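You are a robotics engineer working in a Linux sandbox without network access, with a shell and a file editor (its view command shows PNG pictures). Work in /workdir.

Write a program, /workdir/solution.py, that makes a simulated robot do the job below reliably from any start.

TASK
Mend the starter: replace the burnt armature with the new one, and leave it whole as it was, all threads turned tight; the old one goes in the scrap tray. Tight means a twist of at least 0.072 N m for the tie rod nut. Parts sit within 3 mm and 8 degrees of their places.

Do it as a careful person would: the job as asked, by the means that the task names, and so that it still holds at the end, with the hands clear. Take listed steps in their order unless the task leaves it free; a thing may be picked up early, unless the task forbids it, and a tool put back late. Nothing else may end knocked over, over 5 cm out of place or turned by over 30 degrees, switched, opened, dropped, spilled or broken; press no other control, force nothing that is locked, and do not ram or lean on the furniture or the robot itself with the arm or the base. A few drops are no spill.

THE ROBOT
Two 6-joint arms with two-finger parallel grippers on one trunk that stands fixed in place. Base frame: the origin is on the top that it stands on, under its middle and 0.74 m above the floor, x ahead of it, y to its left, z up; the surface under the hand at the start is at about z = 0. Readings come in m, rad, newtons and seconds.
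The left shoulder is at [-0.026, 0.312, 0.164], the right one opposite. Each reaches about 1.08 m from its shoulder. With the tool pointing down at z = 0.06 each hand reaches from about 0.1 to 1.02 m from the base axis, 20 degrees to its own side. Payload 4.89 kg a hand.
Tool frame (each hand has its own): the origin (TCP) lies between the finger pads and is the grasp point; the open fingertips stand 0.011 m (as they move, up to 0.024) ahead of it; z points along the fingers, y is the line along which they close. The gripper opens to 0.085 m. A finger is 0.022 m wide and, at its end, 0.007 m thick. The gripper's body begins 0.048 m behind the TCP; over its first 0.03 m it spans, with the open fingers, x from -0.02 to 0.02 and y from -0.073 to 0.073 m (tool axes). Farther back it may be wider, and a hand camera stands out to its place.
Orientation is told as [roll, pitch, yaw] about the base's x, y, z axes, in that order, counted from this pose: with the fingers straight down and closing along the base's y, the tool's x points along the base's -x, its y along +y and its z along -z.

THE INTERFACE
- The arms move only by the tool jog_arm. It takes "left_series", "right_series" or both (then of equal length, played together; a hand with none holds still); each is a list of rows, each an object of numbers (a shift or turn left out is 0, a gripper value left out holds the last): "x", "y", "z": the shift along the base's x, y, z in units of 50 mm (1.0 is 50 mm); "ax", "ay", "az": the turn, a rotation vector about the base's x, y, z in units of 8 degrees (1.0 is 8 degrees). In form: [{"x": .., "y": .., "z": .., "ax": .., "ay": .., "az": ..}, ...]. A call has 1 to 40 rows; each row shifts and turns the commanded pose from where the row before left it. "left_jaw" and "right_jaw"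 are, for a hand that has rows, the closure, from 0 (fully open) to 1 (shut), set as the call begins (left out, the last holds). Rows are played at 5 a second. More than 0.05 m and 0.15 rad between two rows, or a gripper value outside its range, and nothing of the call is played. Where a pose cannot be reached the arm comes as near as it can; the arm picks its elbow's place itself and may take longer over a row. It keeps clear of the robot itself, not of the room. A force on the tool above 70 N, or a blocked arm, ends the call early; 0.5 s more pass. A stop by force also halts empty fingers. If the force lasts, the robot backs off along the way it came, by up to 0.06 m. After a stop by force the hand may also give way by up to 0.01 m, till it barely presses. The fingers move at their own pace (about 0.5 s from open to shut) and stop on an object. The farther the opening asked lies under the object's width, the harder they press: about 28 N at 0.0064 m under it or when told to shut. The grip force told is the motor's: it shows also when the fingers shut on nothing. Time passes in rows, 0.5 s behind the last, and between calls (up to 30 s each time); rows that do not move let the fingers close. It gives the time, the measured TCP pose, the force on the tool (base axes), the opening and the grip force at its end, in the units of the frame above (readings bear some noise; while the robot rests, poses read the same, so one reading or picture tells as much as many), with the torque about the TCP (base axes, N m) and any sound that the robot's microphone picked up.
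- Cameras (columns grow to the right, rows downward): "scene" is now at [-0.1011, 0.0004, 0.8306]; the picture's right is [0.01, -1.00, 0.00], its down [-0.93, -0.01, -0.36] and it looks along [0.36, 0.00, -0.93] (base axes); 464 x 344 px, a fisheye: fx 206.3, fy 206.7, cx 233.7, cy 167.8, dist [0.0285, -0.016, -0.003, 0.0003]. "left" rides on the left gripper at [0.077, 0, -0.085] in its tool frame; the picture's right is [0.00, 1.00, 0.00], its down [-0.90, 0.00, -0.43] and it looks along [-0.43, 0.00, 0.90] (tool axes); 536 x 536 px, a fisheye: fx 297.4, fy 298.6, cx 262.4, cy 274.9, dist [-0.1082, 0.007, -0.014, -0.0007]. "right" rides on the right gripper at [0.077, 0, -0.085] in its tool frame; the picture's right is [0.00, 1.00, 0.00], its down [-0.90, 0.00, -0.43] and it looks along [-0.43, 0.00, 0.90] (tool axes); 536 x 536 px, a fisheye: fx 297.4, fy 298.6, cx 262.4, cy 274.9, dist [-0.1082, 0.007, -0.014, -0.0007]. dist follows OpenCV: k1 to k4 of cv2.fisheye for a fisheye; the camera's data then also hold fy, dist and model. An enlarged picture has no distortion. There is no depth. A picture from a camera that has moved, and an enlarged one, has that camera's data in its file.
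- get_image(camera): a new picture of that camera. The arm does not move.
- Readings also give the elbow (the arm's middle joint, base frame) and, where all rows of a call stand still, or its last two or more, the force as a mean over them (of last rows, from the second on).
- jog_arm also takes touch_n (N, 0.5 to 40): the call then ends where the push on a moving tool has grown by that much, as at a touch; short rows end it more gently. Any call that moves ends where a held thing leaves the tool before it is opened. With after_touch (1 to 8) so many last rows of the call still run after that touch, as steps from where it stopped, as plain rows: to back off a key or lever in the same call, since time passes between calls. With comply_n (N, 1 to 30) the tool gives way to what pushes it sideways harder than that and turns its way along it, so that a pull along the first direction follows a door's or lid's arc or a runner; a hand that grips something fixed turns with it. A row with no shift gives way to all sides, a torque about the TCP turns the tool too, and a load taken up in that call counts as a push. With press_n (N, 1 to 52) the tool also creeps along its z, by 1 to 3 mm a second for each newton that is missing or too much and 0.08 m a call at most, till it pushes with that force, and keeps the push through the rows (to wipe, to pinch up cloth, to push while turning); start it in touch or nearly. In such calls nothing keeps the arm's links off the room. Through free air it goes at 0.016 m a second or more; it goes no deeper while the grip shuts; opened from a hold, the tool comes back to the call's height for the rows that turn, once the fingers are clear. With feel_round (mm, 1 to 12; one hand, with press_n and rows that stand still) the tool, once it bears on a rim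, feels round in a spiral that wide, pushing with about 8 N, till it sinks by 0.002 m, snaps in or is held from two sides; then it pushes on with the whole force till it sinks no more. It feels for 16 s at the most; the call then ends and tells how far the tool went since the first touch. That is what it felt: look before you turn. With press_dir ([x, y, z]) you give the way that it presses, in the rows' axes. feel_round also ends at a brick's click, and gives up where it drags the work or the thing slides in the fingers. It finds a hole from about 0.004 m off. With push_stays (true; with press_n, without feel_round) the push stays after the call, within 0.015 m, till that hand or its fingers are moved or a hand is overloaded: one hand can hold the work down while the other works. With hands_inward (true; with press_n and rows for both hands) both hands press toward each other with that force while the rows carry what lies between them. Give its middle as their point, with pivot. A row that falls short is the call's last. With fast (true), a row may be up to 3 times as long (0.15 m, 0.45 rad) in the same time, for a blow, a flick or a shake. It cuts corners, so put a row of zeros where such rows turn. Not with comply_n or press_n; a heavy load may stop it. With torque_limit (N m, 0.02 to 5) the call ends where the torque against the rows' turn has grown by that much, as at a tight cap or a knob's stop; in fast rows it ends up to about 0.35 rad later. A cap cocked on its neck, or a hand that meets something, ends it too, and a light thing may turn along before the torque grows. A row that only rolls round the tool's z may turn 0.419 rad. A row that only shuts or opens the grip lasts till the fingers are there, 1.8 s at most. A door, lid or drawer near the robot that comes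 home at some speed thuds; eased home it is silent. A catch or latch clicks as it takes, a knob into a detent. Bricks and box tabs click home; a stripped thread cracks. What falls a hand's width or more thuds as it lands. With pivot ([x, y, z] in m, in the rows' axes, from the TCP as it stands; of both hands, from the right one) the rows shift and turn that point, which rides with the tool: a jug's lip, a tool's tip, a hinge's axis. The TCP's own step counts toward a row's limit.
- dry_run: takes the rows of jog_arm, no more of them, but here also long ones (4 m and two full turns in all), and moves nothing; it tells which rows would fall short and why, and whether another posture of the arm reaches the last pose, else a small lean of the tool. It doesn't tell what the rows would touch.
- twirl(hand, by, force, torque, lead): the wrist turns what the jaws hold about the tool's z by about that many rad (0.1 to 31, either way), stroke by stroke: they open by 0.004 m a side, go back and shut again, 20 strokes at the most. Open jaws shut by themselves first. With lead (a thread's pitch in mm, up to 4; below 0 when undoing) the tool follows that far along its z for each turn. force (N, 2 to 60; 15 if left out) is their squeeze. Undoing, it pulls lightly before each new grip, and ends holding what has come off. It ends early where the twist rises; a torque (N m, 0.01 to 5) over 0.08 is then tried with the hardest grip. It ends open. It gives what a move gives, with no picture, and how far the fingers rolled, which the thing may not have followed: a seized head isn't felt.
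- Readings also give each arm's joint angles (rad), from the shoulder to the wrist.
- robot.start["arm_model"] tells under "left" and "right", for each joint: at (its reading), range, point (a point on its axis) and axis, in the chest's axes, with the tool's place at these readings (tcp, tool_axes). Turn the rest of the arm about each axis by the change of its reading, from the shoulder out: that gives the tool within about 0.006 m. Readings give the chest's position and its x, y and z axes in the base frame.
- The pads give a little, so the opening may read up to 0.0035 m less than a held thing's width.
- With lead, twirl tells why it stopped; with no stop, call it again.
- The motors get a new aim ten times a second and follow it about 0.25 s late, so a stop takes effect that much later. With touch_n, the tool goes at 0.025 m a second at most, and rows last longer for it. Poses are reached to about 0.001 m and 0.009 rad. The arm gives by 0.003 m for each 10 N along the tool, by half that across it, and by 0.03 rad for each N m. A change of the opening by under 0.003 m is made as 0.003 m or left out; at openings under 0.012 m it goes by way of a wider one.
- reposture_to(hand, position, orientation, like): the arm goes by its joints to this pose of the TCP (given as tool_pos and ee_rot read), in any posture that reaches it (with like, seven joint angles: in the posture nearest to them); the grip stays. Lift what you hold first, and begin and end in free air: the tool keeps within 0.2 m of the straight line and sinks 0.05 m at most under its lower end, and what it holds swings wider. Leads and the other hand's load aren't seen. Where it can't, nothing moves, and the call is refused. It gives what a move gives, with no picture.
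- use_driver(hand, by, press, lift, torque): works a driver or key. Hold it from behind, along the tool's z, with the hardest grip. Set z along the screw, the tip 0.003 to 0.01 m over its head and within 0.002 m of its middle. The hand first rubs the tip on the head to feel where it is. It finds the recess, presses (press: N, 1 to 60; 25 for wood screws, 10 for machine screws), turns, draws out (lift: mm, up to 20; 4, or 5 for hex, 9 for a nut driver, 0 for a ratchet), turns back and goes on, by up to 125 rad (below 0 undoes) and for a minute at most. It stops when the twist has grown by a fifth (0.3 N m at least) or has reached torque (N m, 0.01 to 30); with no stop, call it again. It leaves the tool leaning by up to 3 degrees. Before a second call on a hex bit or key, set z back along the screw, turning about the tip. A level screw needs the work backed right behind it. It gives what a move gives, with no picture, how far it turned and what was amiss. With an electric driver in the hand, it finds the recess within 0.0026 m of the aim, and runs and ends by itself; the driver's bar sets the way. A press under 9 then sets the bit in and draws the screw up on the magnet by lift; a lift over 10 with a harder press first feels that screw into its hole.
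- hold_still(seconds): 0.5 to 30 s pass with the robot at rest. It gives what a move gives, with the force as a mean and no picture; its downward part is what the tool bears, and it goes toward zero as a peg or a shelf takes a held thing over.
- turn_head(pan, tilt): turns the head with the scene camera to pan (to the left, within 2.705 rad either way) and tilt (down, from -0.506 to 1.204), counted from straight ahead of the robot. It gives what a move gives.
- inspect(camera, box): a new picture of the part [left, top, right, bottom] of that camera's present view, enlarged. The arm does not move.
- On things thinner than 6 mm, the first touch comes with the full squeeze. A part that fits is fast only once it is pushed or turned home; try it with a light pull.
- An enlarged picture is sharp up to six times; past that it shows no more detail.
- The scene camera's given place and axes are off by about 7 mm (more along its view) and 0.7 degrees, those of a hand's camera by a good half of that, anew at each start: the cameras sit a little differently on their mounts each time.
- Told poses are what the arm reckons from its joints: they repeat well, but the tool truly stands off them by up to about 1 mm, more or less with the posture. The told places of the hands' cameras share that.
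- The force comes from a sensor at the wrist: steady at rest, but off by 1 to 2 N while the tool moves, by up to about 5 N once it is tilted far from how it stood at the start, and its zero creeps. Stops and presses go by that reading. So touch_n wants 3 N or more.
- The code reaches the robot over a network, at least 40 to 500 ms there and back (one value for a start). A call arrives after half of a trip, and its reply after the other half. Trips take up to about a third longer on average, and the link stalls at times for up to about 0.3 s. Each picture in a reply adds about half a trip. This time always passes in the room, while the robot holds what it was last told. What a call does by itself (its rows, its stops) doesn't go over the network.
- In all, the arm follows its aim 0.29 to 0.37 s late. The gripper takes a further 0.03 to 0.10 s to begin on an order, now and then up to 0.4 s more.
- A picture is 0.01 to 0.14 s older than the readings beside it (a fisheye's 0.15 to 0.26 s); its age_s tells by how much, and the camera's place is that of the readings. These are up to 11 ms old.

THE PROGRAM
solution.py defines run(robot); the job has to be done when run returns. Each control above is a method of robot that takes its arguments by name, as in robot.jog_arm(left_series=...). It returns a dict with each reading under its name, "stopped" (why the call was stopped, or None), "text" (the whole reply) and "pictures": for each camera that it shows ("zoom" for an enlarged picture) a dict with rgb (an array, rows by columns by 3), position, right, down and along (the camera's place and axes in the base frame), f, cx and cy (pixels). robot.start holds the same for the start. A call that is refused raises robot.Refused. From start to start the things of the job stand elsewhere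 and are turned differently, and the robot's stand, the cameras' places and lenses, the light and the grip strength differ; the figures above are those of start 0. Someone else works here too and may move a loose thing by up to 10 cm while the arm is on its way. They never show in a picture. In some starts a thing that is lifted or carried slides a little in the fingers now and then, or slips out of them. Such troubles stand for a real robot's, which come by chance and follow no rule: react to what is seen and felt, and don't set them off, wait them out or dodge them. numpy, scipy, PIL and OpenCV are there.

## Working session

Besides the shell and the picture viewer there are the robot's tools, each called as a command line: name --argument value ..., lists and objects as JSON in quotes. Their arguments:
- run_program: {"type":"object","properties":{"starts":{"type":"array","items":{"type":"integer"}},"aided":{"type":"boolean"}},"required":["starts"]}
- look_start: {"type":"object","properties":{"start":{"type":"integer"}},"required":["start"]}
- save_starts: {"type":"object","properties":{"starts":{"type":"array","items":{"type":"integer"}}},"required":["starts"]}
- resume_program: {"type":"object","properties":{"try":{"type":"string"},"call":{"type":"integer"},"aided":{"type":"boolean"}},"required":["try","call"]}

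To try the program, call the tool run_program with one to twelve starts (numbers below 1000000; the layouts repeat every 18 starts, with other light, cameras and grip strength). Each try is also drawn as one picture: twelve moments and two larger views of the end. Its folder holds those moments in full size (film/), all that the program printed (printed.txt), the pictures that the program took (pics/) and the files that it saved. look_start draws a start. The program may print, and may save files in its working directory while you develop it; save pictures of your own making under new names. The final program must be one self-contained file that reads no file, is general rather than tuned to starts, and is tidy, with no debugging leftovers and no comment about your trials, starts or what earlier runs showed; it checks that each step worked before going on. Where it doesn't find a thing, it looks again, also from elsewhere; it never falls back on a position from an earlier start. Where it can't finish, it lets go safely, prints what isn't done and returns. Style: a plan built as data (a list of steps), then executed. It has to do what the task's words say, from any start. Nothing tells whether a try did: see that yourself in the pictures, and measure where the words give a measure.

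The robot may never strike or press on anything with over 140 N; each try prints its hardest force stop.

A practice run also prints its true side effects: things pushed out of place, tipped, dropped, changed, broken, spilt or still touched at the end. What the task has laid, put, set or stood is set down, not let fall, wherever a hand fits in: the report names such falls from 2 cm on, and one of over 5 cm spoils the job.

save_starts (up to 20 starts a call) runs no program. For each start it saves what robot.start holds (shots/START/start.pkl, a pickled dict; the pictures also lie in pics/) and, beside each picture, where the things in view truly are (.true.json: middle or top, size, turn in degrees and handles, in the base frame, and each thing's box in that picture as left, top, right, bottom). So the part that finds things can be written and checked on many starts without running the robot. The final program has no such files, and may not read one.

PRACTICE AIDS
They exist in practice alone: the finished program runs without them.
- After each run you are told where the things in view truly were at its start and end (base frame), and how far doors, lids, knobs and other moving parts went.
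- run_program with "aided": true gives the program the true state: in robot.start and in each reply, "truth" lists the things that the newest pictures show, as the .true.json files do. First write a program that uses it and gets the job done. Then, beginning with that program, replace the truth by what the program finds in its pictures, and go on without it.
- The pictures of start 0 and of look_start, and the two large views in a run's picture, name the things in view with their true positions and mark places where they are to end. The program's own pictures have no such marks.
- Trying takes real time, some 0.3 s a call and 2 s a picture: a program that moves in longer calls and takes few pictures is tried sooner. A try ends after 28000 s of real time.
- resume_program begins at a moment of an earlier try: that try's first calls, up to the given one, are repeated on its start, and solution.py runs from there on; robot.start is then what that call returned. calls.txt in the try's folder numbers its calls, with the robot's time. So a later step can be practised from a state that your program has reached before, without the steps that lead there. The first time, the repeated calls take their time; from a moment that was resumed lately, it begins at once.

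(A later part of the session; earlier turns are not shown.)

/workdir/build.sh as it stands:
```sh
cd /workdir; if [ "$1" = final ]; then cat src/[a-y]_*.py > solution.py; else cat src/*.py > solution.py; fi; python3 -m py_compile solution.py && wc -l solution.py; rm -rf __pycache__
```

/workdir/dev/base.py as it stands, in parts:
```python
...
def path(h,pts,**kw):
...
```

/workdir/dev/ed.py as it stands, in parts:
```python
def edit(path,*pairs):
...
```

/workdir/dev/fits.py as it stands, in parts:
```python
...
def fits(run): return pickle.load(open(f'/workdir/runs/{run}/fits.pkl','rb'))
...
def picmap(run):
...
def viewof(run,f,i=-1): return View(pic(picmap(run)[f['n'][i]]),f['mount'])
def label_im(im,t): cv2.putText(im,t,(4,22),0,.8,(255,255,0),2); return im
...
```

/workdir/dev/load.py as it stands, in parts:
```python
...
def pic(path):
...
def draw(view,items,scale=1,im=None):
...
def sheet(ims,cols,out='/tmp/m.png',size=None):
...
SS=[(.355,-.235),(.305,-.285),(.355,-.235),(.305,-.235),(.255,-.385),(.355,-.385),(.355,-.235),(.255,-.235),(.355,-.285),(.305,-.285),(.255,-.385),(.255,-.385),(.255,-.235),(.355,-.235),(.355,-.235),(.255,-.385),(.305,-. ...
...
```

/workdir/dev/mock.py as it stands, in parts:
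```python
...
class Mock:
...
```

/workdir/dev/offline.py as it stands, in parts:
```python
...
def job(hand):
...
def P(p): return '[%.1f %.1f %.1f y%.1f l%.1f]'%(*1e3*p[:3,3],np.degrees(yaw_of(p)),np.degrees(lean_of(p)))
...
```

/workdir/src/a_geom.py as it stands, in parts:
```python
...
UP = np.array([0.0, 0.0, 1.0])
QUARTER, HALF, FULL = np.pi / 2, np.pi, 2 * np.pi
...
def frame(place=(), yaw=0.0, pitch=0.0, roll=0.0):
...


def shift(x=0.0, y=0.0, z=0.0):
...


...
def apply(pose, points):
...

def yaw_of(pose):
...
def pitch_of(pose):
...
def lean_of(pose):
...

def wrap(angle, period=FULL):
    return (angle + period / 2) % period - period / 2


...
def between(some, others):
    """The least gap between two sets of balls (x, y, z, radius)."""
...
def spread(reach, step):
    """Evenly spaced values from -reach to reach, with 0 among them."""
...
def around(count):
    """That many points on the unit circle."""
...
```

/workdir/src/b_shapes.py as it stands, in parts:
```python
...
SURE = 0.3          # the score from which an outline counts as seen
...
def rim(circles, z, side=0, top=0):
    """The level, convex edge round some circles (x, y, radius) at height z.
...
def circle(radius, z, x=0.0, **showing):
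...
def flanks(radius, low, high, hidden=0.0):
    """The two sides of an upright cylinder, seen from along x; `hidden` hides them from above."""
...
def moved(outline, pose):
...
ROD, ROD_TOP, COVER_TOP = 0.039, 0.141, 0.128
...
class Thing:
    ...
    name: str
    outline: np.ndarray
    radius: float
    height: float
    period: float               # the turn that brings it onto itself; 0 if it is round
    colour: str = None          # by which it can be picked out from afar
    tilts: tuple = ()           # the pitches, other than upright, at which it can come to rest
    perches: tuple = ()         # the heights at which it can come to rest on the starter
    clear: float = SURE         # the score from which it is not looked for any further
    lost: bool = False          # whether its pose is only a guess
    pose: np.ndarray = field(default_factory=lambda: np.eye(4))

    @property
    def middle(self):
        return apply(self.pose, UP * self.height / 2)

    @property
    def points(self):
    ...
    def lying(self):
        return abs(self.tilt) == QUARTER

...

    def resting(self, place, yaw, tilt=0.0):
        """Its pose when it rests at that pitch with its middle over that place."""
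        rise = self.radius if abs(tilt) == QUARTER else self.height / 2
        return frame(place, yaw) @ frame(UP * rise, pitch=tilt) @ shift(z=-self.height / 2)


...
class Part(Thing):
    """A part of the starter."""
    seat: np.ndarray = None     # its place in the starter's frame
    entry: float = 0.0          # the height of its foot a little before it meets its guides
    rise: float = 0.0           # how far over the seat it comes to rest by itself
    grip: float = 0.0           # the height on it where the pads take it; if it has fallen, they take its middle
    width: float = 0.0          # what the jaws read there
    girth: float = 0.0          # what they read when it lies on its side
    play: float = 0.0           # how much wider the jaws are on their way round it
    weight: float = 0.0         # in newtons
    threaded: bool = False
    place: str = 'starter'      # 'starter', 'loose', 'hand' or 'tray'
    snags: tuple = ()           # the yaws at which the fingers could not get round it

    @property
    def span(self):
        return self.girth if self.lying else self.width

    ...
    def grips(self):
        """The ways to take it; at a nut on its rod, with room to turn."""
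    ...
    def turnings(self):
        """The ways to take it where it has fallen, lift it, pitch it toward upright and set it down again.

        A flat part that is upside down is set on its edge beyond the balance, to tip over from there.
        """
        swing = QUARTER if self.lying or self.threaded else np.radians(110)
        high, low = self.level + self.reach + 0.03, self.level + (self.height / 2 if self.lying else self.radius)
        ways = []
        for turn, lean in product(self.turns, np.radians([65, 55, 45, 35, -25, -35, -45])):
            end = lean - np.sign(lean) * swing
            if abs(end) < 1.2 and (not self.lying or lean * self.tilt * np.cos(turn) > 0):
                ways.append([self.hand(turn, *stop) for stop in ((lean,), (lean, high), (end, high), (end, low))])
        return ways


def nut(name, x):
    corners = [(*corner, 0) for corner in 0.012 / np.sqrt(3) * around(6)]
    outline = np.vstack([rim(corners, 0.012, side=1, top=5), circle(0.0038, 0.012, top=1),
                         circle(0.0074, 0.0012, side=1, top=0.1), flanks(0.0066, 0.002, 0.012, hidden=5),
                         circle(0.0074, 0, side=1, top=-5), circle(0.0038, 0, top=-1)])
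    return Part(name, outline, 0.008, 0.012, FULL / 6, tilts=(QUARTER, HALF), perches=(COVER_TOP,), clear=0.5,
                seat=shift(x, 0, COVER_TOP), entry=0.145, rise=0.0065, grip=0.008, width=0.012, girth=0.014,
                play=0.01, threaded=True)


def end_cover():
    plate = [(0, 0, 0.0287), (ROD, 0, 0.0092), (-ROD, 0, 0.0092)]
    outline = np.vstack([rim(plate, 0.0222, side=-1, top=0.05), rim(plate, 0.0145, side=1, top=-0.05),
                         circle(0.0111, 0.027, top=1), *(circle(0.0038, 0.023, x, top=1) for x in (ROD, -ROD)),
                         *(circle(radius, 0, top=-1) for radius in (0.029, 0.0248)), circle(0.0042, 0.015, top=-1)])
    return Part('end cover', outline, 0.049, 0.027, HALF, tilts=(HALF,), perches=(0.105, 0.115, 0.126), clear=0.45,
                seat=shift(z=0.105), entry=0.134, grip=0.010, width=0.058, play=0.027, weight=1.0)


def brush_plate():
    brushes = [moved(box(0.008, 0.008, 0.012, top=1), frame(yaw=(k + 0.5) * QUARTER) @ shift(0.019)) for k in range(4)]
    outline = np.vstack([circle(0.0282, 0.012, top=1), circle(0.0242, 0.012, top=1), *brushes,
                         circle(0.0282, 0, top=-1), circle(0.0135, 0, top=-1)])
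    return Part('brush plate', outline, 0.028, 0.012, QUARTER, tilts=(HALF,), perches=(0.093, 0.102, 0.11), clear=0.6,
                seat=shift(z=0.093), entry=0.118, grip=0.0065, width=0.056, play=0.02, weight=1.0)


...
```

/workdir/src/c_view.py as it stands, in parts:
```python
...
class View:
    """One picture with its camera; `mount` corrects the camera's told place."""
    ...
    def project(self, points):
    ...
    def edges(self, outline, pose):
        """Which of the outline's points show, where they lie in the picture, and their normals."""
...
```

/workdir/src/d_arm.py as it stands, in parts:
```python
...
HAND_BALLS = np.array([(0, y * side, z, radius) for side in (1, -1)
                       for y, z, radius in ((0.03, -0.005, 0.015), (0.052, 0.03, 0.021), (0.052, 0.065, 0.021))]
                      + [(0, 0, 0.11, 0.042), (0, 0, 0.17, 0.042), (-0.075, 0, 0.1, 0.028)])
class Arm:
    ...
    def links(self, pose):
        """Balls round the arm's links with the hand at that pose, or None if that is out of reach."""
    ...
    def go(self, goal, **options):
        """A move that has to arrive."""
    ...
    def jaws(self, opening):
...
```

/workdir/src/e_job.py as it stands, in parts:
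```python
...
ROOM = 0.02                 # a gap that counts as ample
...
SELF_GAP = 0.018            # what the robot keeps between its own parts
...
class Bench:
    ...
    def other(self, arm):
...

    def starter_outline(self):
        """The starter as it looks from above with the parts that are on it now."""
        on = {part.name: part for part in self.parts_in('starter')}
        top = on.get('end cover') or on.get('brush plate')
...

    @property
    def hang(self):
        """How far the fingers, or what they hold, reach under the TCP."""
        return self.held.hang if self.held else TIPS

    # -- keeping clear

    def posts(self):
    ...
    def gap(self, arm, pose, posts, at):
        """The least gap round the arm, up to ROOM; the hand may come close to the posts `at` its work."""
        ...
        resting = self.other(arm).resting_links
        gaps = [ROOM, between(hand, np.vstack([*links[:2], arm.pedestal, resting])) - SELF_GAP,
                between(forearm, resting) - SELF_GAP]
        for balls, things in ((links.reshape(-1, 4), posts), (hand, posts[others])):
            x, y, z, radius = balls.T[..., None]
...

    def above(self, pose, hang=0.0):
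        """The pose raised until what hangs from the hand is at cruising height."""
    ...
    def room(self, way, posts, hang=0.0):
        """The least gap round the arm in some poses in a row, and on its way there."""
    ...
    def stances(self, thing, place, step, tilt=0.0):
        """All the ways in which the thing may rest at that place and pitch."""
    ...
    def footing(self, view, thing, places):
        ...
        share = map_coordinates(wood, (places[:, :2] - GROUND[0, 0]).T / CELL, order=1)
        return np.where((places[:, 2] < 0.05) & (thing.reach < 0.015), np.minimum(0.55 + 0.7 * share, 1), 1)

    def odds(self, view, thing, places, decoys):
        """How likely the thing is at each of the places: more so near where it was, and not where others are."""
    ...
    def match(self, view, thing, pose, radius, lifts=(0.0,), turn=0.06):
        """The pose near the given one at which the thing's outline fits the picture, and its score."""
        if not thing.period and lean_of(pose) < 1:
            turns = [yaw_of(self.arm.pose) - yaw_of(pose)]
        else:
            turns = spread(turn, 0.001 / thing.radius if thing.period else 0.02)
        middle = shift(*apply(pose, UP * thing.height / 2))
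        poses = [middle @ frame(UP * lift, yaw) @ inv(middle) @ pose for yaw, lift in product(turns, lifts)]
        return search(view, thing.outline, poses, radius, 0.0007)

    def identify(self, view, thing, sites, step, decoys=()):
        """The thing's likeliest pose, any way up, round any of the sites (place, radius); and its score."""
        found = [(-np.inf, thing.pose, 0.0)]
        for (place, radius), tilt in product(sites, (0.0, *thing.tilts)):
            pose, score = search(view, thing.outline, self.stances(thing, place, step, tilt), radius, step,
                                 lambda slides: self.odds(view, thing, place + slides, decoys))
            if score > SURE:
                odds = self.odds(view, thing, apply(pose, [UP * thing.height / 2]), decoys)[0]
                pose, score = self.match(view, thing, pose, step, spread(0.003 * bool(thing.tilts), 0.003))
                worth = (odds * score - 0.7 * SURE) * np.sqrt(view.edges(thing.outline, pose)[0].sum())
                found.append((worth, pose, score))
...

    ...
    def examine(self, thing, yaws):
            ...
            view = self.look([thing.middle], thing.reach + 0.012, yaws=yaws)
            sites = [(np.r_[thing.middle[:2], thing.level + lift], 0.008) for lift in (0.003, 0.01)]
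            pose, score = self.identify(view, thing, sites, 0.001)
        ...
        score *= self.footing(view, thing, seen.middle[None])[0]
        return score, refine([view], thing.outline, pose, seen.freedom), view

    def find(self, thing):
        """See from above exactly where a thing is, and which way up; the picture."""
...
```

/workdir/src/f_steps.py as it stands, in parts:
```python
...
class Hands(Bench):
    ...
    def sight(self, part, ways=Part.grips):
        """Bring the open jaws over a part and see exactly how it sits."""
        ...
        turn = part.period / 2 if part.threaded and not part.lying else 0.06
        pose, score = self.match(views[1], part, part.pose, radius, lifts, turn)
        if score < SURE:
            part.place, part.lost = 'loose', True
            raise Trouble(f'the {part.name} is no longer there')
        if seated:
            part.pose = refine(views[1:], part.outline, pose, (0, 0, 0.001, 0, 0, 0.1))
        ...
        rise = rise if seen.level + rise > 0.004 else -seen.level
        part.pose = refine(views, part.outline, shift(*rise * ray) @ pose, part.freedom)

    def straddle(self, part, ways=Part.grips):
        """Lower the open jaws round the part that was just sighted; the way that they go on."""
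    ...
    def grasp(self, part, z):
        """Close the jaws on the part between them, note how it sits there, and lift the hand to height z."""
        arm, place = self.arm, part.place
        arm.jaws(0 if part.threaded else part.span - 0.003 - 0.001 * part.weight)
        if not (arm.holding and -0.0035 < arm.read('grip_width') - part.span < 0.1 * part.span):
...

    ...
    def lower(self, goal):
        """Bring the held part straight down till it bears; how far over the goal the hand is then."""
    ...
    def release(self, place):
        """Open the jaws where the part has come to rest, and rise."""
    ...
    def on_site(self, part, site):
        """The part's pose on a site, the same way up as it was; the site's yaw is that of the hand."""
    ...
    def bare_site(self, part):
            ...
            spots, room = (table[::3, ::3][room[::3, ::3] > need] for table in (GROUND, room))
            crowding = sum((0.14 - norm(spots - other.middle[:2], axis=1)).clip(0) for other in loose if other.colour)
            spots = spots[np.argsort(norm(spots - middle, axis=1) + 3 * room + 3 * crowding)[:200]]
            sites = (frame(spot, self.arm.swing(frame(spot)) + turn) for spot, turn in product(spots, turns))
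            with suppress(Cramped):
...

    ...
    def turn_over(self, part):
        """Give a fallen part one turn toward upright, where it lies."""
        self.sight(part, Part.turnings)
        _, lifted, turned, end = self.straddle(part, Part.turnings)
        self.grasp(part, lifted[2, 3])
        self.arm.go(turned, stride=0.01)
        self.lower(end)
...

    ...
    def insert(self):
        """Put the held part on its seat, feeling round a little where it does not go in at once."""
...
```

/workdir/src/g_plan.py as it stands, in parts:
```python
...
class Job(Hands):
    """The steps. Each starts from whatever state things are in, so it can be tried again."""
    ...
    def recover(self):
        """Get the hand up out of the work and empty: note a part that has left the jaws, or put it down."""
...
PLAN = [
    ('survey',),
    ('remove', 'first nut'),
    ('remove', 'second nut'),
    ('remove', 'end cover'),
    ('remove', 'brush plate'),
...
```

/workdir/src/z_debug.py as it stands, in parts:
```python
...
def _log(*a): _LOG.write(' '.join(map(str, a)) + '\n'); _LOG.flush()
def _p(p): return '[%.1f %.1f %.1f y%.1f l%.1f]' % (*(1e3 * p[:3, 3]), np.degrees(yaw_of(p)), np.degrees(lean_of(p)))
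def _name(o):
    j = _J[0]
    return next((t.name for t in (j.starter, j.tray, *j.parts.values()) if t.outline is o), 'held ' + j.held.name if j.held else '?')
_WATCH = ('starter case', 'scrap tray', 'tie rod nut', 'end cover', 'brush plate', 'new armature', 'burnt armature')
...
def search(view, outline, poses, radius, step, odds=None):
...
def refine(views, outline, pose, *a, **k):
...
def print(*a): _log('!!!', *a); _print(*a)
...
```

View /tmp/m.png

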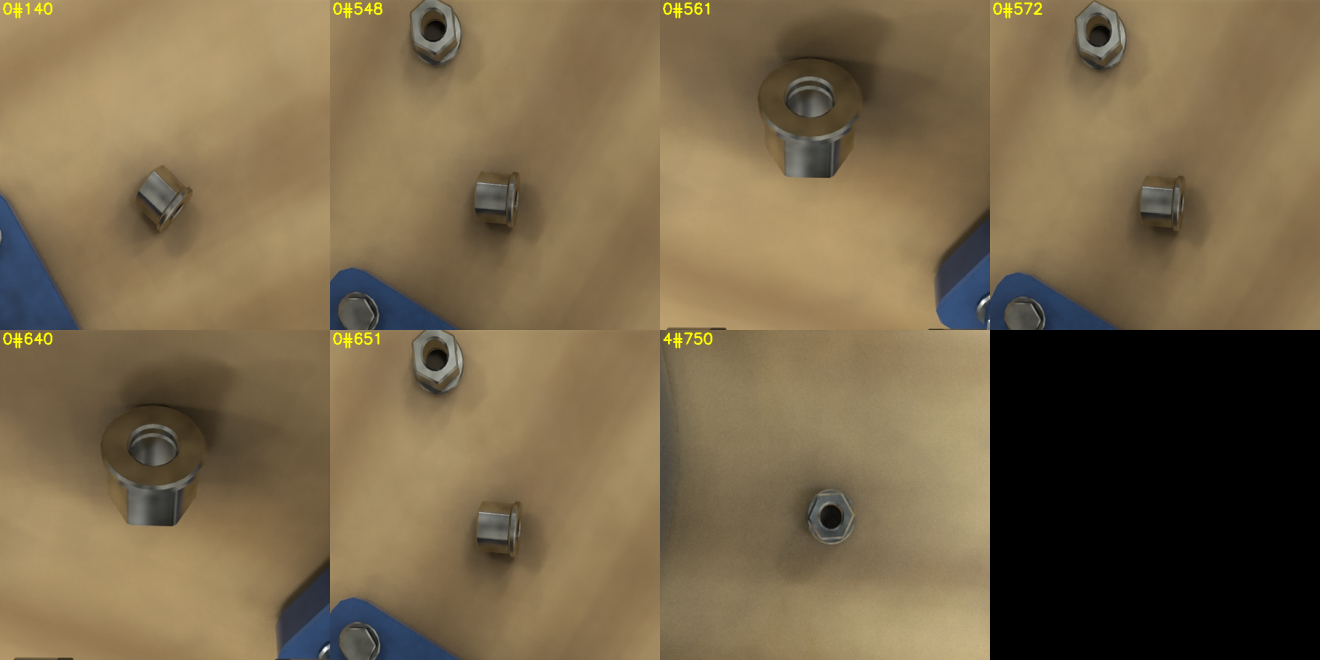

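```bash
cd /workdir; cat dev/resight.py; cat dev/fits.py | head -30; cat > /tmp/t.py <<'E'
import sys; sys.path.insert(0,'/workdir/dev')
sys.argv=['x','none']
from offline import *
j=Job(mock.Mock(4)); j.leaflets=np.zeros((0,2)); j.starter.pose=frame(SS[4],QUARTER); j.wall=-.8
j.parts['new armature'].place='tray'; p=j.parts['second nut']; p.place='loose'; p.pose=frame((.076,-.2987,0),np.radians(-145.8))
a=j.arm=j.arms[0]; a.reading=dict(a.reading); a.reading['left_tool_pos']=[.1556,-.294,.186]; a.reading['left_ee_rot']=[0,0,.06]
posts=j.posts()
for w in p.grips():
    g=j.gap(a,w[0],posts,p.middle)
    if g>-.02:
        hand=np.c_[apply(w[0], HAND_BALLS[:, :3]), HAND_BALLS[:, 3]]; rl=j.arms[1].resting_links
        top=j.above(w[0]); ht=np.c_[apply(top, HAND_BALLS[:, :3]), HAND_BALLS[:, 3]]
        print(P(w[0]),'%.0f'%np.degrees(pitch_of(frame(yaw=-yaw_of(w[0]))@w[0])),'grip %.1f top %.1f room %.1f'%(1e3*g,1e3*j.gap(a,top,posts,p.middle),1e3*j.room(w,posts)), 'hand-rest %.1f %.1f'%(1e3*between(hand,rl),1e3*between(ht,rl)), 'fore %.1f'%(1e3*between(np.vstack(a.links(w[0])[3:]),rl)))
E
python3 /tmp/t.py
```

```text
# replays the hover sighting of loose parts on recorded pictures: errors along the hand's x,y and z
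import sys,re; sys.path.insert(0,'/workdir/dev')
sys.argv,args=sys.argv[:1]+['none'],sys.argv[1:]
from offline import *
name=args[0]; key='tie rod nut' if name=='nut' else name; E=[]
for run in args[1:]:
    LOG=open(f'/workdir/runs/{run}/log.txt').read(); out=[]; last=None
    for f in fits(run):
        if f['kind']!='refine' or name not in f['name'] or f['name'].startswith('held'): continue
        if f['by']=='sight' and len(f['n'])==2 and f['pose'][2,3]<.05:
            n=f['n'][-1]; upto=LOG[:LOG.index('\n#',LOG.index(f'#{n} t'))]
            m=np.array(re.findall(key+r' \[([-\d.]+), ([-\d.]+)\] y([-\d.]+) l(\d+) z([-\d.]+)',upto),float)
            j=job(f['hand']); p=j.parts[f['name']]; p.place='loose'; p.pose=last['pose']
            m=m[(norm(m[:,:2]-p.middle[:2],axis=1)<.006)&(m[:,4]<.01)]
            if not len(m): continue
            j.find=lambda t:viewof(run,f,0); j.travel=lambda *a:0; j.choose=lambda *a:[np.eye(4)]; j.arm.picture=lambda *a:viewof(run,f,1)
            try: j.sight(p)
            except Trouble as e: out.append('TROUBLE#%d'%n); continue
            e=1e3*(p.middle[:2]-m[-1,:2])@f['hand'][:2,:2]; E.append(e)
            out.append('(%.1f %.1f z%.1f)'%(*e,1e3*p.level))
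        last=f
    print(run[9:],''.join(out),end=' | ')
print('\nmean',np.mean(E,0),'sd',np.std(E,0))
import sys,pickle; sys.path.insert(0,'/workdir/dev')
from load import *
def fits(run): return pickle.load(open(f'/workdir/runs/{run}/fits.pkl','rb'))
import functools,re
@functools.cache
def picmap(run):
    ns=[int(l.split()[0][1:]) for l in open(f'/workdir/runs/{run}/log.txt') if l.startswith('#') and ' inspect ' in l]
    fs=sorted(glob.glob(f'/workdir/runs/{run}/pics/*_zoom.png'),key=lambda f:int(os.path.basename(f).split('_')[0]))
    return dict(zip(ns,fs))
def viewof(run,f,i=-1): return View(pic(picmap(run)[f['n'][i]]),f['mount'])
def label_im(im,t): cv2.putText(im,t,(4,22),0,.8,(255,255,0),2); return im
if __name__=='__main__':
    name,by=sys.argv[1],sys.argv[2]; ims=[]
    for run in sys.argv[4:]:
        for f in fits(run):
            if f['kind']=='refine' and name in f['name'] and (by=='any' or f['by']==by):
                v=viewof(run,f); ims.append(label_im(draw(v,[(f['outline'].astype(float),f['pose'])]),f'{run[9:]}#{f["n"][-1]}'))
    n=int(sys.argv[3]); ims=ims[:n]; sheet(ims,4,size=400); print(len(ims),ims[0].shape)
[81.2 -295.1 27.3 y-145.8 l20.0] -20 grip -17.3 top 8.5 room -17.3 hand-rest 0.7 26.5 fore 105.4
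[83.7 -293.5 27.2 y-145.8 l30.0] -30 grip -10.5 top 10.7 room -10.5 hand-rest 7.5 28.7 fore 136.1
[76.0 -298.7 26.5 y-85.8 l0.0] 0 grip -10.4 top -14.8 room -10.4 hand-rest 7.6 3.2 fore 37.0
[75.8 -295.5 26.5 y-85.8 l10.0] -10 grip 4.7 top -9.0 room -21.9 hand-rest 22.7 9.0 fore 53.8
[75.5 -292.4 27.3 y-85.8 l20.0] -20 grip 7.7 top -4.8 room -14.8 hand-rest 25.7 13.2 fore 81.1
[75.3 -289.5 27.2 y-85.8 l30.0] -30 grip 9.8 top -3.3 room -10.3 hand-rest 27.8 14.7 fore 108.1
[83.7 -293.5 27.2 y34.2 l30.0] 30 grip -10.5 top 10.7 room -10.5 hand-rest 7.5 28.7 fore 136.1
```

```bash
cd /workdir; cp -r src src_v18; cat > /tmp/e.py <<'E'
import sys; sys.path.insert(0,'/workdir/dev'); from ed import edit
edit('b_shapes.py',
("""    clear: float = SURE         # the score from which it is not looked for any further
""","""    profile: np.ndarray = None  # its outline when it lies on its side, if that differs
    clear: float = SURE         # the score from which it is not looked for any further
"""),
("""    @property
    def tilt(self):""","""    @property
    def small(self):
        \"\"\"Whether one picture is too little to tell how high it is, or if it is upside down.\"\"\"
        return self.reach < 0.015

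    @property
    def tilt(self):"""),
("""    def resting(self, place, yaw, tilt=0.0):""","""    def outline_at(self, pose):
        return self.profile if self.profile is not None and abs(pose[2, 2]) < 0.5 else self.outline

    def resting(self, place, yaw, tilt=0.0):"""),
("""    girth: float = 0.0          # what they read when it lies on its side
""","""    girth: float = 0.0          # what they read when it has fallen over
"""),
("return self.girth if self.lying else self.width","return self.girth if self.tilt else self.width"),
("np.radians([65, 55, 45, 35, -25, -35, -45])","np.radians([55, 45, 35, -35, -45, -55])"),
("if abs(end) < 1.2 and","if abs(end) < 1 and"),
("""    corners = [(*corner, 0) for corner in 0.012 / np.sqrt(3) * around(6)]
    outline = np.vstack([rim(corners, 0.012, side=1, top=5), circle(0.0038, 0.012, top=1),
                         circle(0.0074, 0.0012, side=1, top=0.1), flanks(0.0066, 0.002, 0.012, hidden=5),
                         circle(0.0074, 0, side=1, top=-5), circle(0.0038, 0, top=-1)])
    return Part(name, outline, 0.008, 0.012, FULL / 6, tilts=(QUARTER, HALF), perches=(COVER_TOP,), clear=0.5,
                seat=shift(x, 0, COVER_TOP), entry=0.145, rise=0.0065, grip=0.008, width=0.012, girth=0.014,
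                play=0.01, threaded=True)
""","""    corners = [(*corner, 0) for corner in 0.012 / np.sqrt(3) * around(6)]
    flange = [circle(0.0074, 0.0012, side=1, top=0.1), circle(0.0074, 0, side=1, top=-5)]
    outline = np.vstack([*flange, rim(corners, 0.012, side=1, top=5), circle(0.0038, 0.012, top=1),
                         circle(0.0038, 0, top=-1)])
    # On its side it rests on a flat, with the flange propping that end up.
    profile = np.vstack([*flange, moved(rim(corners, 0.012, side=1, top=0.5), frame(yaw=QUARTER)),
                         flanks(0.0069, 0.002, 0.012), moved(flanks(0.0035, 0.002, 0.012), shift(-0.006))])
    return Part(name, outline, 0.008, 0.012, FULL / 6, tilts=(QUARTER,), perches=(COVER_TOP,), clear=0.5,
                profile=moved(profile, frame((0.0004,), pitch=0.14)), seat=shift(x, 0, COVER_TOP), entry=0.145,
                rise=0.0065, grip=0.008, width=0.012, girth=0.014, play=0.01, threaded=True)
"""),
("width=0.058, play=0.027","width=0.058, girth=0.057, play=0.027"),
("width=0.056, play=0.02","width=0.056, girth=0.056, play=0.02"))
edit('e_job.py',
("(places[:, 2] < 0.05) & (thing.reach < 0.015)","(places[:, 2] < 0.05) & thing.small"),
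("return search(view, thing.outline, poses, radius, 0.0007)","return search(view, thing.outline_at(pose), poses, radius, 0.0007)"),
("""            pose, score = search(view, thing.outline, self.stances(thing, place, step, tilt), radius, step,
                                 lambda slides: self.odds(view, thing, place + slides, decoys))
""","""            stances = self.stances(thing, place, step, tilt)
            outline = thing.outline_at(stances[0])
            pose, score = search(view, outline, stances, radius, step,
                                 lambda slides: self.odds(view, thing, place + slides, decoys))
"""),
("spread(0.003 * bool(thing.tilts), 0.003))","spread(give, 0.003))"),
("np.sqrt(view.edges(thing.outline, pose)[0].sum())","np.sqrt(view.edges(outline, pose)[0].sum())"),
("        found = [(-np.inf, thing.pose, 0.0)]\n","        found, give = [(-np.inf, thing.pose, 0.0)], 0.003 if thing.tilts and not thing.small else 0.0\n"),
("for lift in (0.003, 0.01)]","for lift in ([0] if thing.small else (0.003, 0.01))]"),
("return score, refine([view], thing.outline, pose, seen.freedom), view","return score, refine([view], thing.outline_at(pose), pose, seen.freedom), view"),
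("""        gaps = [ROOM, between(hand, np.vstack([*links[:2], arm.pedestal, resting])) - SELF_GAP,
                between(forearm, resting) - SELF_GAP]
""","""        own = min(between(hand, np.vstack([*links[:2], arm.pedestal, resting])), between(forearm, resting)) - SELF_GAP
        gaps = [ROOM, max(own, own / 3)]        # the robot has the last word on its own parts
"""))
edit('f_steps.py',
("part.pose = refine(views, part.outline, shift(*rise * ray) @ pose, part.freedom)","part.pose = refine(views, part.outline_at(pose), shift(*rise * ray) @ pose, part.freedom)"),
("arm.jaws(0 if part.threaded else","arm.jaws(0 if part.threaded or part.tilt else"),
("""for other in loose if other.colour)
            spots =""","""for other in loose if other.colour)
            crowding += sum((0.2 - norm(spots - arm.shoulder[:2], axis=1)).clip(0) for arm in self.arms)
            spots ="""))
edit('z_debug.py',("if t.outline is o)","if t.outline is o or t.profile is o)"))
E
python3 /tmp/e.py; grep -n "TRUE.*tie rod nut[^;]* l\(9\|1[0-9]\)[0-9]" runs/018_start*/log.txt | awk -F: '{print $1}' | uniq -c
cat > /tmp/t.py <<'E'
import sys; sys.path.insert(0,'/workdir/dev')
sys.argv=['x','none']
from offline import *
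run='018_start0'; ims=[]; F=fits(run); mount=F[-1]['mount']
for n,xy,yaw in ((136,(.332,-.129),0),(140,(.332,-.129),0),(544,(.336,-.132),0),(548,(.336,-.132),0),(572,(.336,-.132),0),(651,(.336,-.132),0)):
    v=View(pic(picmap(run)[n]),mount); j=job(np.eye(4)); p=j.parts['first nut']; p.place='loose'; p.pose=frame(xy); j.starter.pose=frame(SS[0],QUARTER)
    wide=n in(136,544); out=[]
    for tl in ((),(QUARTER,)):
        p.tilts=tl
        q,s=j.identify(v,p,[(np.r_[xy[0]+.003,xy[1],0],.012 if wide else .008)],.001); out.append('%s %.2f'%(P(q),s))
    p.pose=q; print(n,out,1e3*p.middle)
    ims.append(label_im(draw(v,[(p.outline_at(q),q)]),str(n)))
    c=v.project(p.middle).astype(int); r=40 if wide else 90; ims[-1]=cv2.resize(ims[-1][c[1]-r:c[1]+r,c[0]-r:c[0]+r],(300,300))
for n in (561,640):
    v=View(pic(picmap(run)[n]),mount); q,s=j.match(v,p,p.pose,.002,spread(.014,.001)); print(n,P(q),s)
    ims.append(cv2.resize(draw(v,[(p.outline_at(q),q)]),(300,300)))
sheet(ims,4)
E
python3 /tmp/t.py
```

```text
      5 runs/018_start0/log.txt
136 ['[332.7 -126.7 0.0 y20.0 l0.0] 0.35', '[339.3 -126.9 8.0 y-159.5 l90.0] 0.39'] [ 333.7 -129.     8. ]
140 ['[333.0 -132.0 0.0 y-30.0 l0.0] 0.32', '[339.3 -126.9 8.0 y-159.5 l90.0] 0.55'] [ 333.7 -129.     8. ]
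544 ['[338.3 -135.3 0.0 y-30.0 l0.0] 0.33', '[341.9 -129.9 8.0 y-159.5 l90.0] 0.38'] [ 336.3 -132.     8. ]
548 ['[339.0 -139.0 0.0 y10.0 l0.0] 0.29', '[342.6 -129.9 8.0 y-159.5 l90.0] 0.47'] [ 337. -132.    8.]
572 ['[336.3 -135.0 0.0 y-30.0 l0.0] 0.33', '[342.6 -129.9 8.0 y-159.5 l90.0] 0.47'] [ 337. -132.    8.]
651 ['[336.3 -135.0 0.0 y-30.0 l0.0] 0.32', '[342.6 -129.9 8.0 y-159.5 l90.0] 0.47'] [ 337. -132.    8.]
561 [342.6 -129.9 10.0 y-159.5 l90.0] 0.4528926424765521
640 [341.2 -129.9 10.0 y-159.5 l90.0] 0.4511979716000599
```

View /tmp/m.png

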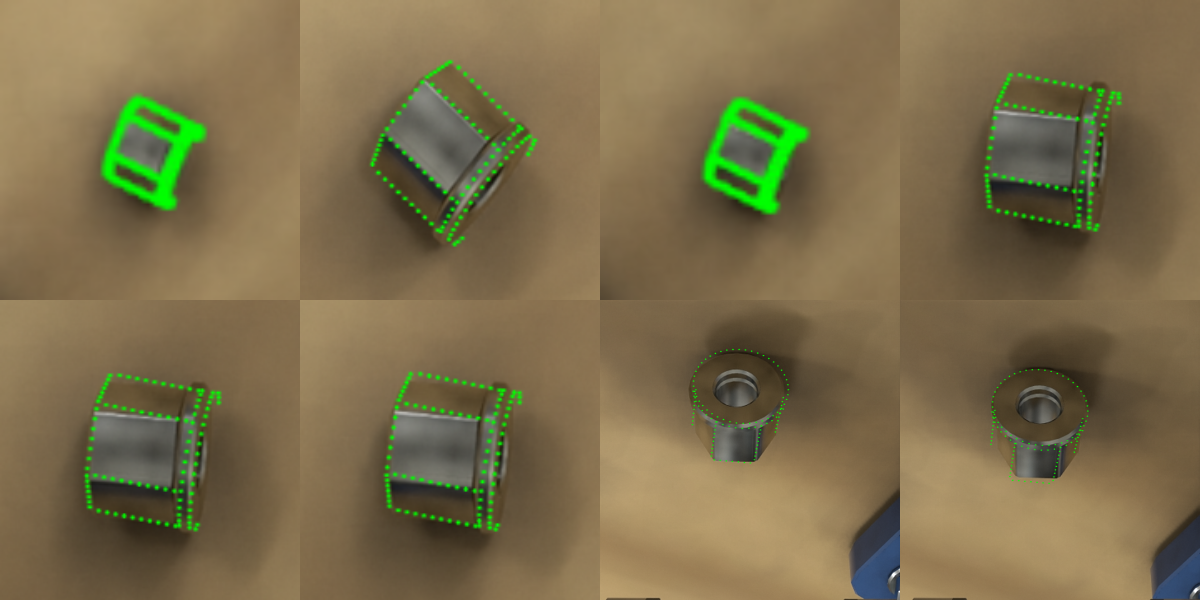

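```bash
cd /workdir; cat > /tmp/e.py <<'E'
import sys; sys.path.insert(0,'/workdir/dev'); from ed import edit
edit('e_job.py',
("""        if not thing.period and lean_of(pose) < 1:
            turns = [yaw_of(self.arm.pose) - yaw_of(pose)]
        else:
            turns = spread(turn, 0.001 / thing.radius if thing.period else 0.02)
""","""        if on_its_side(pose):
            turns = spread(max(turn, 0.12 * thing.small), 0.02)
        else:
            turns = spread(turn, 0.001 / thing.radius) if thing.period else [yaw_of(self.arm.pose) - yaw_of(pose)]
"""))
edit('a_geom.py',("def wrap(","def on_its_side(pose):\n    return abs(pose[2, 2]) < np.cos(QUARTER / 2)\n\n\ndef wrap("))
edit('b_shapes.py',("self.profile is not None and abs(pose[2, 2]) < 0.5","self.profile is not None and on_its_side(pose)"),
("return abs(self.tilt) == QUARTER","return on_its_side(self.pose)"))
E
python3 /tmp/e.py; python3 /tmp/t.py
cat > dev/stance.py <<'E'
# upright nuts: lying vs upright score in close views; flipped vs upright in hover views
import sys,re; sys.path.insert(0,'/workdir/dev')
sys.argv,args=sys.argv[:1]+['none'],sys.argv[1:]
from offline import *
C=[];H=[]
for run in args:
    for f in fits(run):
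        if f['kind']!='refine' or 'nut' not in f['name'] or f['pose'][2,3]>.05 or on_its_side(f['pose']): continue
        v=viewof(run,f); j=job(f['hand']); p=j.parts[f['name']]; p.place='loose'; p.pose=f['pose']; xy=p.middle[:2]; p.pose=frame(xy,yaw_of(f['pose'])); j.starter.pose=frame((9,9))
        if f['by'] in('examine','find'):
            p.tilts=(); q,s0=j.identify(v,p,[(np.r_[xy,0],.008)],.001); p.tilts=(QUARTER,); q,s=j.identify(v,p,[(np.r_[xy,0],.008)],.001)
            C.append(s0)
            if lean_of(q)>.1 or s0<.5: print(run,f['n'],P(q),'%.2f up %.2f'%(s,s0))
        elif f['by']=='sight':
            s=[j.match(v,p,p.resting((*xy,0),yaw_of(p.pose),t),.002,spread(.014,.001),p.period/2)[1] for t in(0,HALF)]; H.append(s)
            if s[1]>s[0]: print(run,f['n'],'hover',np.round(s,2))
H=np.array(H); print(len(C),np.percentile(C,[0,10,50,100]),len(H),np.percentile(H[:,0],[0,10,50,100]),np.percentile(H[:,1]/H[:,0],[0,10,50,90,100]))
E
python3 dev/stance.py $(ls runs | grep "^01[678]")
```

```text
136 ['[332.7 -126.7 0.0 y20.0 l0.0] 0.35', '[338.7 -127.1 8.0 y-161.8 l90.0] 0.40'] [ 333. -129.    8.]
140 ['[333.0 -132.0 0.0 y-30.0 l0.0] 0.32', '[339.3 -126.8 8.0 y-158.3 l90.0] 0.55'] [ 333.7 -129.     8. ]
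544 ['[338.3 -135.3 0.0 y-30.0 l0.0] 0.33', '[341.8 -129.7 8.0 y-157.2 l90.0] 0.38'] [ 336.3 -132.     8. ]
548 ['[339.0 -139.0 0.0 y10.0 l0.0] 0.29', '[342.3 -129.2 8.0 y-152.6 l90.0] 0.53'] [ 337. -132.    8.]
572 ['[336.3 -135.0 0.0 y-30.0 l0.0] 0.33', '[342.3 -129.2 8.0 y-152.6 l90.0] 0.54'] [ 337. -132.    8.]
651 ['[336.3 -135.0 0.0 y-30.0 l0.0] 0.32', '[342.3 -129.2 8.0 y-152.6 l90.0] 0.54'] [ 337. -132.    8.]
561 [343.1 -128.8 11.0 y-154.9 l90.0] 0.48779332407420756
640 [341.0 -129.3 9.0 y-153.7 l90.0] 0.5127277729338784
017_start6 [418] [394.7 -182.8 0.0 y-118.1 l0.0] 0.47 up 0.47
017_start6 [434, 439] hover [0.38 0.41]
018_start0 [667] [316.5 -183.2 0.0 y27.9 l0.0] 0.49 up 0.49
018_start0 [703] [316.5 -183.5 0.0 y37.9 l0.0] 0.49 up 0.49
018_start0 [811] [316.2 -183.2 0.0 y-2.6 l0.0] 0.47 up 0.47
018_start0 [835] [316.1 -183.5 0.0 y-12.3 l0.0] 0.47 up 0.47
018_start4 [726] [168.8 -312.6 0.0 y170.3 l0.0] 0.00 up 0.00
018_start4 [742] [75.7 -299.3 0.0 y-161.3 l0.0] 0.45 up 0.45
018_start4 [836] [75.6 -297.4 0.0 y-118.7 l0.0] 0.44 up 0.44
018_start4 [859] [69.7 -295.4 0.0 y-131.5 l0.0] 0.00 up 0.00
018_start4 [871] [76.3 -298.0 0.0 y-114.5 l0.0] 0.32 up 0.32
018_start4 [921] [79.8 -303.5 0.0 y-158.8 l0.0] 0.00 up 0.00
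018_start4 [933] [71.3 -291.6 0.0 y-175.9 l0.0] 0.00 up 0.00
018_start4 [969] [75.5 -298.0 0.0 y-173.1 l0.0] 0.00 up 0.00
018_start4 [981] [76.3 -298.8 0.0 y-158.9 l0.0] 0.00 up 0.00
018_start5 [524] [310.2 -286.2 0.0 y-76.7 l0.0] 0.45 up 0.45
198 [0.   0.52 0.66 0.82] 60 [0.38 0.46 0.79 0.88] [0.47 0.53 0.59 0.87 1.07]
```

```bash
cd /workdir; cat > /tmp/e.py <<'E'
import sys; sys.path.insert(0,'/workdir/dev'); from ed import edit
edit('f_steps.py',
("""        pose, score = self.match(views[1], part, part.pose, radius, lifts, turn)
""","""        pose, score = self.match(views[1], part, part.pose, radius, lifts, turn)
        if part.small and not seated and not part.lying:
            flipped = self.match(views[1], part, part.pose @ frame(UP * part.height, pitch=HALF), radius, lifts, turn)
            pose, score = flipped if flipped[1] > 1.2 * score else (pose, score)
"""),
("""        self.sight(part, Part.turnings)
""","""        self.sight(part, Part.turnings)
        if not part.tilt:
            return
"""))
E
python3 /tmp/e.py
cat > dev/probe_upset.py <<'E'


def _fake(part):
    if part.lying: return part.resting((*part.middle[:2], part.level), yaw_of(part.pose) + HALF, part.tilt)
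    return part.resting((*part.middle[:2], part.level), yaw_of(part.pose), HALF)
def _ways(part): return replace(part, pose=_fake(part)).turnings()
_ways_down = Job.ways_down
def _roomy(self, part, site):
    if part.tilt or part.name not in _TODO: return _ways_down(self, part, site)
    there = replace(part, pose=self.on_site(part, site))
    return [[there.pose @ inv(self.hold), *rest] for rest in _ways(there)]
Job.ways_down = _roomy
_TODO = {}
def _upset(self, part, times):
    for k in range(times):
        self.sight(part, _ways)
        if k and not part.lying: _log('PROBE not lying'); break
        part.pose = _fake(part)
        _, lifted, turned, end = self.straddle(part, Part.turnings)
        self.grasp(part, lifted[2, 3]); self.arm.go(turned, stride=0.01); self.lower(end); self.release('loose')
        part.lost = True
    self.find(part); _log('PROBE result', part.name, _p(part.pose))
def _step(self, part):
    times = _TODO.pop(part.name, 0)
    try: times and _upset(self, part, times)
    except Trouble as e: _log('PROBE trouble', e); part.lost = True; self.recover()
def _pick(self):
    k = int(abs(self.robot.start['left_tool_pos'][0]) * 1e4) % 2
    _TODO.update({'first nut': 2, ('end cover', 'brush plate')[k]: 1}); _log('PROBE', _TODO)
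Job.upset, Job.pick = _step, _pick
PLAN[2:2] = [('upset', 'first nut')]
PLAN[5:5] = [('upset', 'end cover')]
PLAN[7:7] = [('upset', 'brush plate')]
PLAN[1:1] = [('pick',)]
E
bash build.sh; (UPSET=1 timeout 550 bash /tmp/runmock.sh 2>&1 | tail -30 | cut -c1-200); cat /tmp/runmock.sh
```

```text
1503 solution.py
cd /workdir; (OMP_NUM_THREADS=1 python3 dev/mock.py 0 1 2 3 4 5 6 7 8 > /tmp/a.txt 2>&1 & OMP_NUM_THREADS=1 python3 dev/mock.py 9 10 11 12 13 14 15 16 17 > /tmp/b.txt 2>&1; wait); cat /tmp/a.txt /tmp/b.txt | uniq | cut -c1-330
```

```bash
cd /workdir; pkill -f mock.py; cat /tmp/a.txt /tmp/b.txt | uniq | cut -c1-250; cat dev/mock.py
```

```text
import sys,pickle,time; sys.path.insert(0,'/workdir/dev')
import load as L
from load import *
def things(k):
    T={}
    for f in glob.glob(f'/workdir/shots/{k}/pics/*.true.json'):
        for t in json.load(open(f))['things']: T.setdefault(t['name'],t)
    return T
class Mock:
    class Refused(Exception): pass
    def __init__(s,k,moveA=(0,0),moveT=(0,0)):
        s.start=pickle.load(open(f'/workdir/shots/{k}/start.pkl','rb')); s.r=dict(s.start); s.t=0; s.k=k
        T=things(k); s.T=T; S=SS[k]
        s.S=frame(S,-QUARTER)
        t=T.get('scrap tray'); s.tray=frame(np.add(t['centre'][:2],moveT),np.radians(t['yaw'])) if t else frame((S[0]+.05,S[1]-.18),QUARTER)
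        a=T.get('new armature'); s.miss=[n for n in('scrap tray','new armature','starter motor leaflet') if n not in T]
        if a is None: a=dict(centre=[S[0]-.1,S[1]+.05,.054],tilt=0)
        c=np.add(a['centre'],(*moveA,0))
        s.A=frame((*c[:2],c[2]-.054)) if a['tilt']<45 else frame(c,HALF,QUARTER)@shift(z=-.054)
        s.pose={sd:frame(s.start[sd+'_tool_pos']) for sd in('left','right')}; s.log=[]; s.target=nut('x',0)
    def reply(s,st=None):
        for sd,p in s.pose.items():
            s.r[sd+'_tool_pos']=p[:3,3].copy(); s.r[sd+'_ee_rot']=Rotation.from_matrix(p[:3,:3]).as_euler('xyz')
        s.r['stopped']=st; s.t+=.8; return dict(s.r)
    def jog_arm(s,touch_n=None,**k):
        sd='left' if 'left_series' in k else 'right'; j=s.job; rows=k[sd+'_series']; assert 1<=len(rows)<=40
        if sd+'_jaw' in k:
            w=(1-k[sd+'_jaw'])*.085; assert 0<=k[sd+'_jaw']<=1
            if w<s.target.span and not any(rows): s.r[sd+'_grip_width']=s.target.span; s.r[sd+'_gripper_force']=28
            else: s.r[sd+'_grip_width']=w; s.r[sd+'_gripper_force']=0; s.r[sd+'_moment']=[0,0,0]
        for r in rows:
            d=np.array([r.get(a,0) for a in 'xyz'])*.05; w=np.array([r.get('a'+a,0) for a in 'xyz'])*np.radians(8)
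            assert norm(d)<=.05 and norm(w)<=.15,(d,w)
            p=s.pose[sd].copy(); p[:3,3]+=d; p[:3,:3]=Rotation.from_rotvec(w).as_matrix()@p[:3,:3]; s.t+=max(.2,norm(d)/.025 if touch_n else 0)
            if w[2]<-.05 and s.r[sd+'_gripper_force']>5: s.r[sd+'_moment']=[0,0,s.r[sd+'_moment'][2]+.03]
            if touch_n and touch_n<15 and j.held and d[2]<0:
                f=p@j.hold; h=j.held
                if lean_of(f)>.4 and s.step[0]=='scrap' and not h.tilt: f=p@shift(z=-PAD); f=frame(f[:3,3]-(0,0,.086))
                elif lean_of(f)>.4 or h.tilt: q=replace(h,pose=f); f=frame((*q.middle[:2],min(q.level,apply(p,[[.011,0,-TIPS],[-.011,0,-TIPS]])[:,2].min())))
                sup=h.seat[2,3]+h.rise if apart(f,j.starter.pose@h.seat)<.004 else 0.004 if apart(f,s.tray)<.08 else 0
                if f[2,3]<sup: return s.reply('touch')
            s.pose[sd]=p
            arm=[a for a in j.arms if a.side==sd][0]
            if j.wall is not None and j.leaflets is not None and p[2,3]<.39:
                g=j.gap(arm,p,j.posts(),p[:3,3]-.02*p[:3,2])
                if g<0.002: s.log.append((s.step,sd,round(g,3),p[:3,3].round(3)))
        return s.reply()
    def dry_run(s,**k):
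        rows=list(k.values())[0]; assert len(rows)<=40,len(rows)
        assert sum(norm([r[a] for a in 'xyz']) for r in rows)*.05<4 and sum(norm([r['a'+a] for a in 'xyz']) for r in rows)*8<720
        s.t+=.3; return {'text':'ok'}
    def hold_still(s,seconds): s.t+=seconds-.5; return s.reply()
    def turn_head(s,**k): return s.reply()
    def twirl(s,hand,by,**k):
        s.t+=200
        if by<0: s.r[hand+'_grip_width']=.012; s.r[hand+'_gripper_force']=20
        return s.reply('x')
    def get_image(s,camera): return {'pictures':{'scene':s.start['pictures']['scene']}}
    def inspect(s,camera,box):
        assert 0<=box[0]<box[2]<=535 and 0<=box[1]<box[3]<=535,box
        return {'pictures':{'zoom':s.start['pictures'][camera]}}
G0=View.ground
def rect(c,size,yaw): return np.all(abs((GROUND-c[:2])@frame(yaw=np.radians(yaw))[:2,:2])<np.array(size[:2])/2,-1)
def trial(k,upset=None,seed=0,**kw):
    rng=np.random.default_rng(seed*100+k)
    m=Mock(k,**kw); j=m.job=Job(m); S=SS[k]; m.r['left_moment']=m.r['right_moment']=[0,0,0]; true={'new armature':m.A}
    def search(view,outline,poses,*a):
        if outline is j.starter.outline: return m.S@frame(yaw=HALF),.6
        if outline is j.tray.outline: return m.tray,.6
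        p=[p for p in j.parts.values() if p.outline is outline][0]; m.target=p
        if p.place=='starter': return j.starter.pose@p.seat,.6
        return true[p.name],.6
    def patch(v,c,z,al): return {'blue':m.S[:2,3],'red':m.tray[:2,3],'copper':apply(true['new armature'],UP*.054)[:2] if j.parts['new armature'].place=='loose' else None}[c]
    lf=m.T.get('starter motor leaflet') or dict(centre=[S[0]+.29,S[1]-.03,0],size=[.42,.193],yaw=90)
    ov=[f for f in sorted(glob.glob('/workdir/runs/*/pics/007_zoom.png')) if int(f.split('/')[3].split('start')[1])%18==k and int(f.split('/')[3][:3]) in (10,12,*range(16,999))][::-1]
    def ground(v,c,z=0):
        if ov and c in('wood','pale'): return G0(View(pic(ov[0])),c) if m.step==('survey',) else np.ones(GROUND.shape[:2],bool)
        leaf=rect(lf['centre'],lf['size'],lf['yaw'])
        if c=='pale': return leaf
        if c=='red': return leaf&False
        return ~(leaf|rect(m.tray[:3,3],(.17,.15),np.degrees(yaw_of(m.tray)))|rect(m.S[:3,3],(.128,.104),90)|rect(m.S[:3,3]+(.04,-.05,0),(.12,.1),90)|rect(m.S[:3,3]+(.085,.195,0),(.128,.062),90)|(GROUND[...,1]>S[1]+.31)|(GROUND[...,1]<S[1]-.33)|(norm(GROUND-(.06,-.42),axis=-1)<.13)|(GROUND[...,0]<.06))
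    L.search=search; L.refine=lambda v,o,p,*a,**k:p; View.patch=patch; View.ground=ground
    g=j.choose
    def choose(p,w): m.target=p; r=g(p,w); m.leans.append(round(np.degrees(lean_of(r[0])))); return r
    j.choose=choose; m.leans=[]; j.check_hold=lambda:None; j.starter_has_moved=lambda:False; m.ev=[]
    rel=j.release
    def release(pl):
        p=j.held; f=j.arm.pose@j.hold; t=p.tilt; rel(pl)
        if p.period>=QUARTER and p.lying: p.pose=p.resting(p.middle[:2],yaw_of(p.pose))
        if p.lying and p.tilt<0: p.pose=p.resting(p.middle[:2],yaw_of(p.pose)+HALF,QUARTER)
        true[p.name]=p.pose
        if t: m.ev.append(p.name[:3]+('T' if abs(t)!=abs(p.tilt) else 'M')+j.arm.side[0])
    j.release=release
    bst=j.best
    def best(ways,what,*a,**k):
        w=bst(ways,what,*a,**k)
        if 'tray' in what: m.trayinfo='tray room %.1f lean %.0f-%.0f'%(1e3*j.room(w,j.posts()),np.degrees(lean_of(w[0])),np.degrees(lean_of(w[-1])))
        return w
    j.best=best; m.trayinfo=''
    def calibrate(): j.arm.mount=np.zeros(6); j.starter.lost=False; j.look(j.starter.points,.06,level=.27)
    j.calibrate=calibrate
    t0=time.time(); ok=True; spots=[]
    for step,*names in PLAN:
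        m.step=(step,*names)
        if upset and step in('fit','run_down') and not (names[0]=='new armature' and m.A[2,3]>.003):
            p=j.parts[names[0]]; q=replace(p,pose=true[p.name]); true[p.name]=p.resting(q.middle[:2]+rng.normal(0,.005,2),rng.uniform(-3,3),p.tilts[-1]); p.lost=True
        if not j.carry_out(step,[j.parts[n] for n in names]): ok=False; break
        if step=='remove': spots.append(tuple((j.parts[names[0]].pose[:2,3]-S).round(2).tolist()))
    worst={}
    for st,sd,gg,p in m.log:
        if st not in worst or gg<worst[st][1]: worst[st]=(sd,gg,p)
    print(k,'OK' if ok else f'FAIL {m.step}',j.worker.side,'real' if ov else 'synth','sim %.0f cpu %.0f'%(m.t,time.time()-t0),'lean',max(m.leans,default=0),m.trayinfo,' '.join(m.ev) if upset else spots,m.miss or '',worst or '',flush=True)
if __name__=='__main__':
    for k in (map(int,sys.argv[1:]) if sys.argv[1:] else range(18)): trial(k,os.environ.get('UPSET'),int(os.environ.get('UPSET',0)))
```

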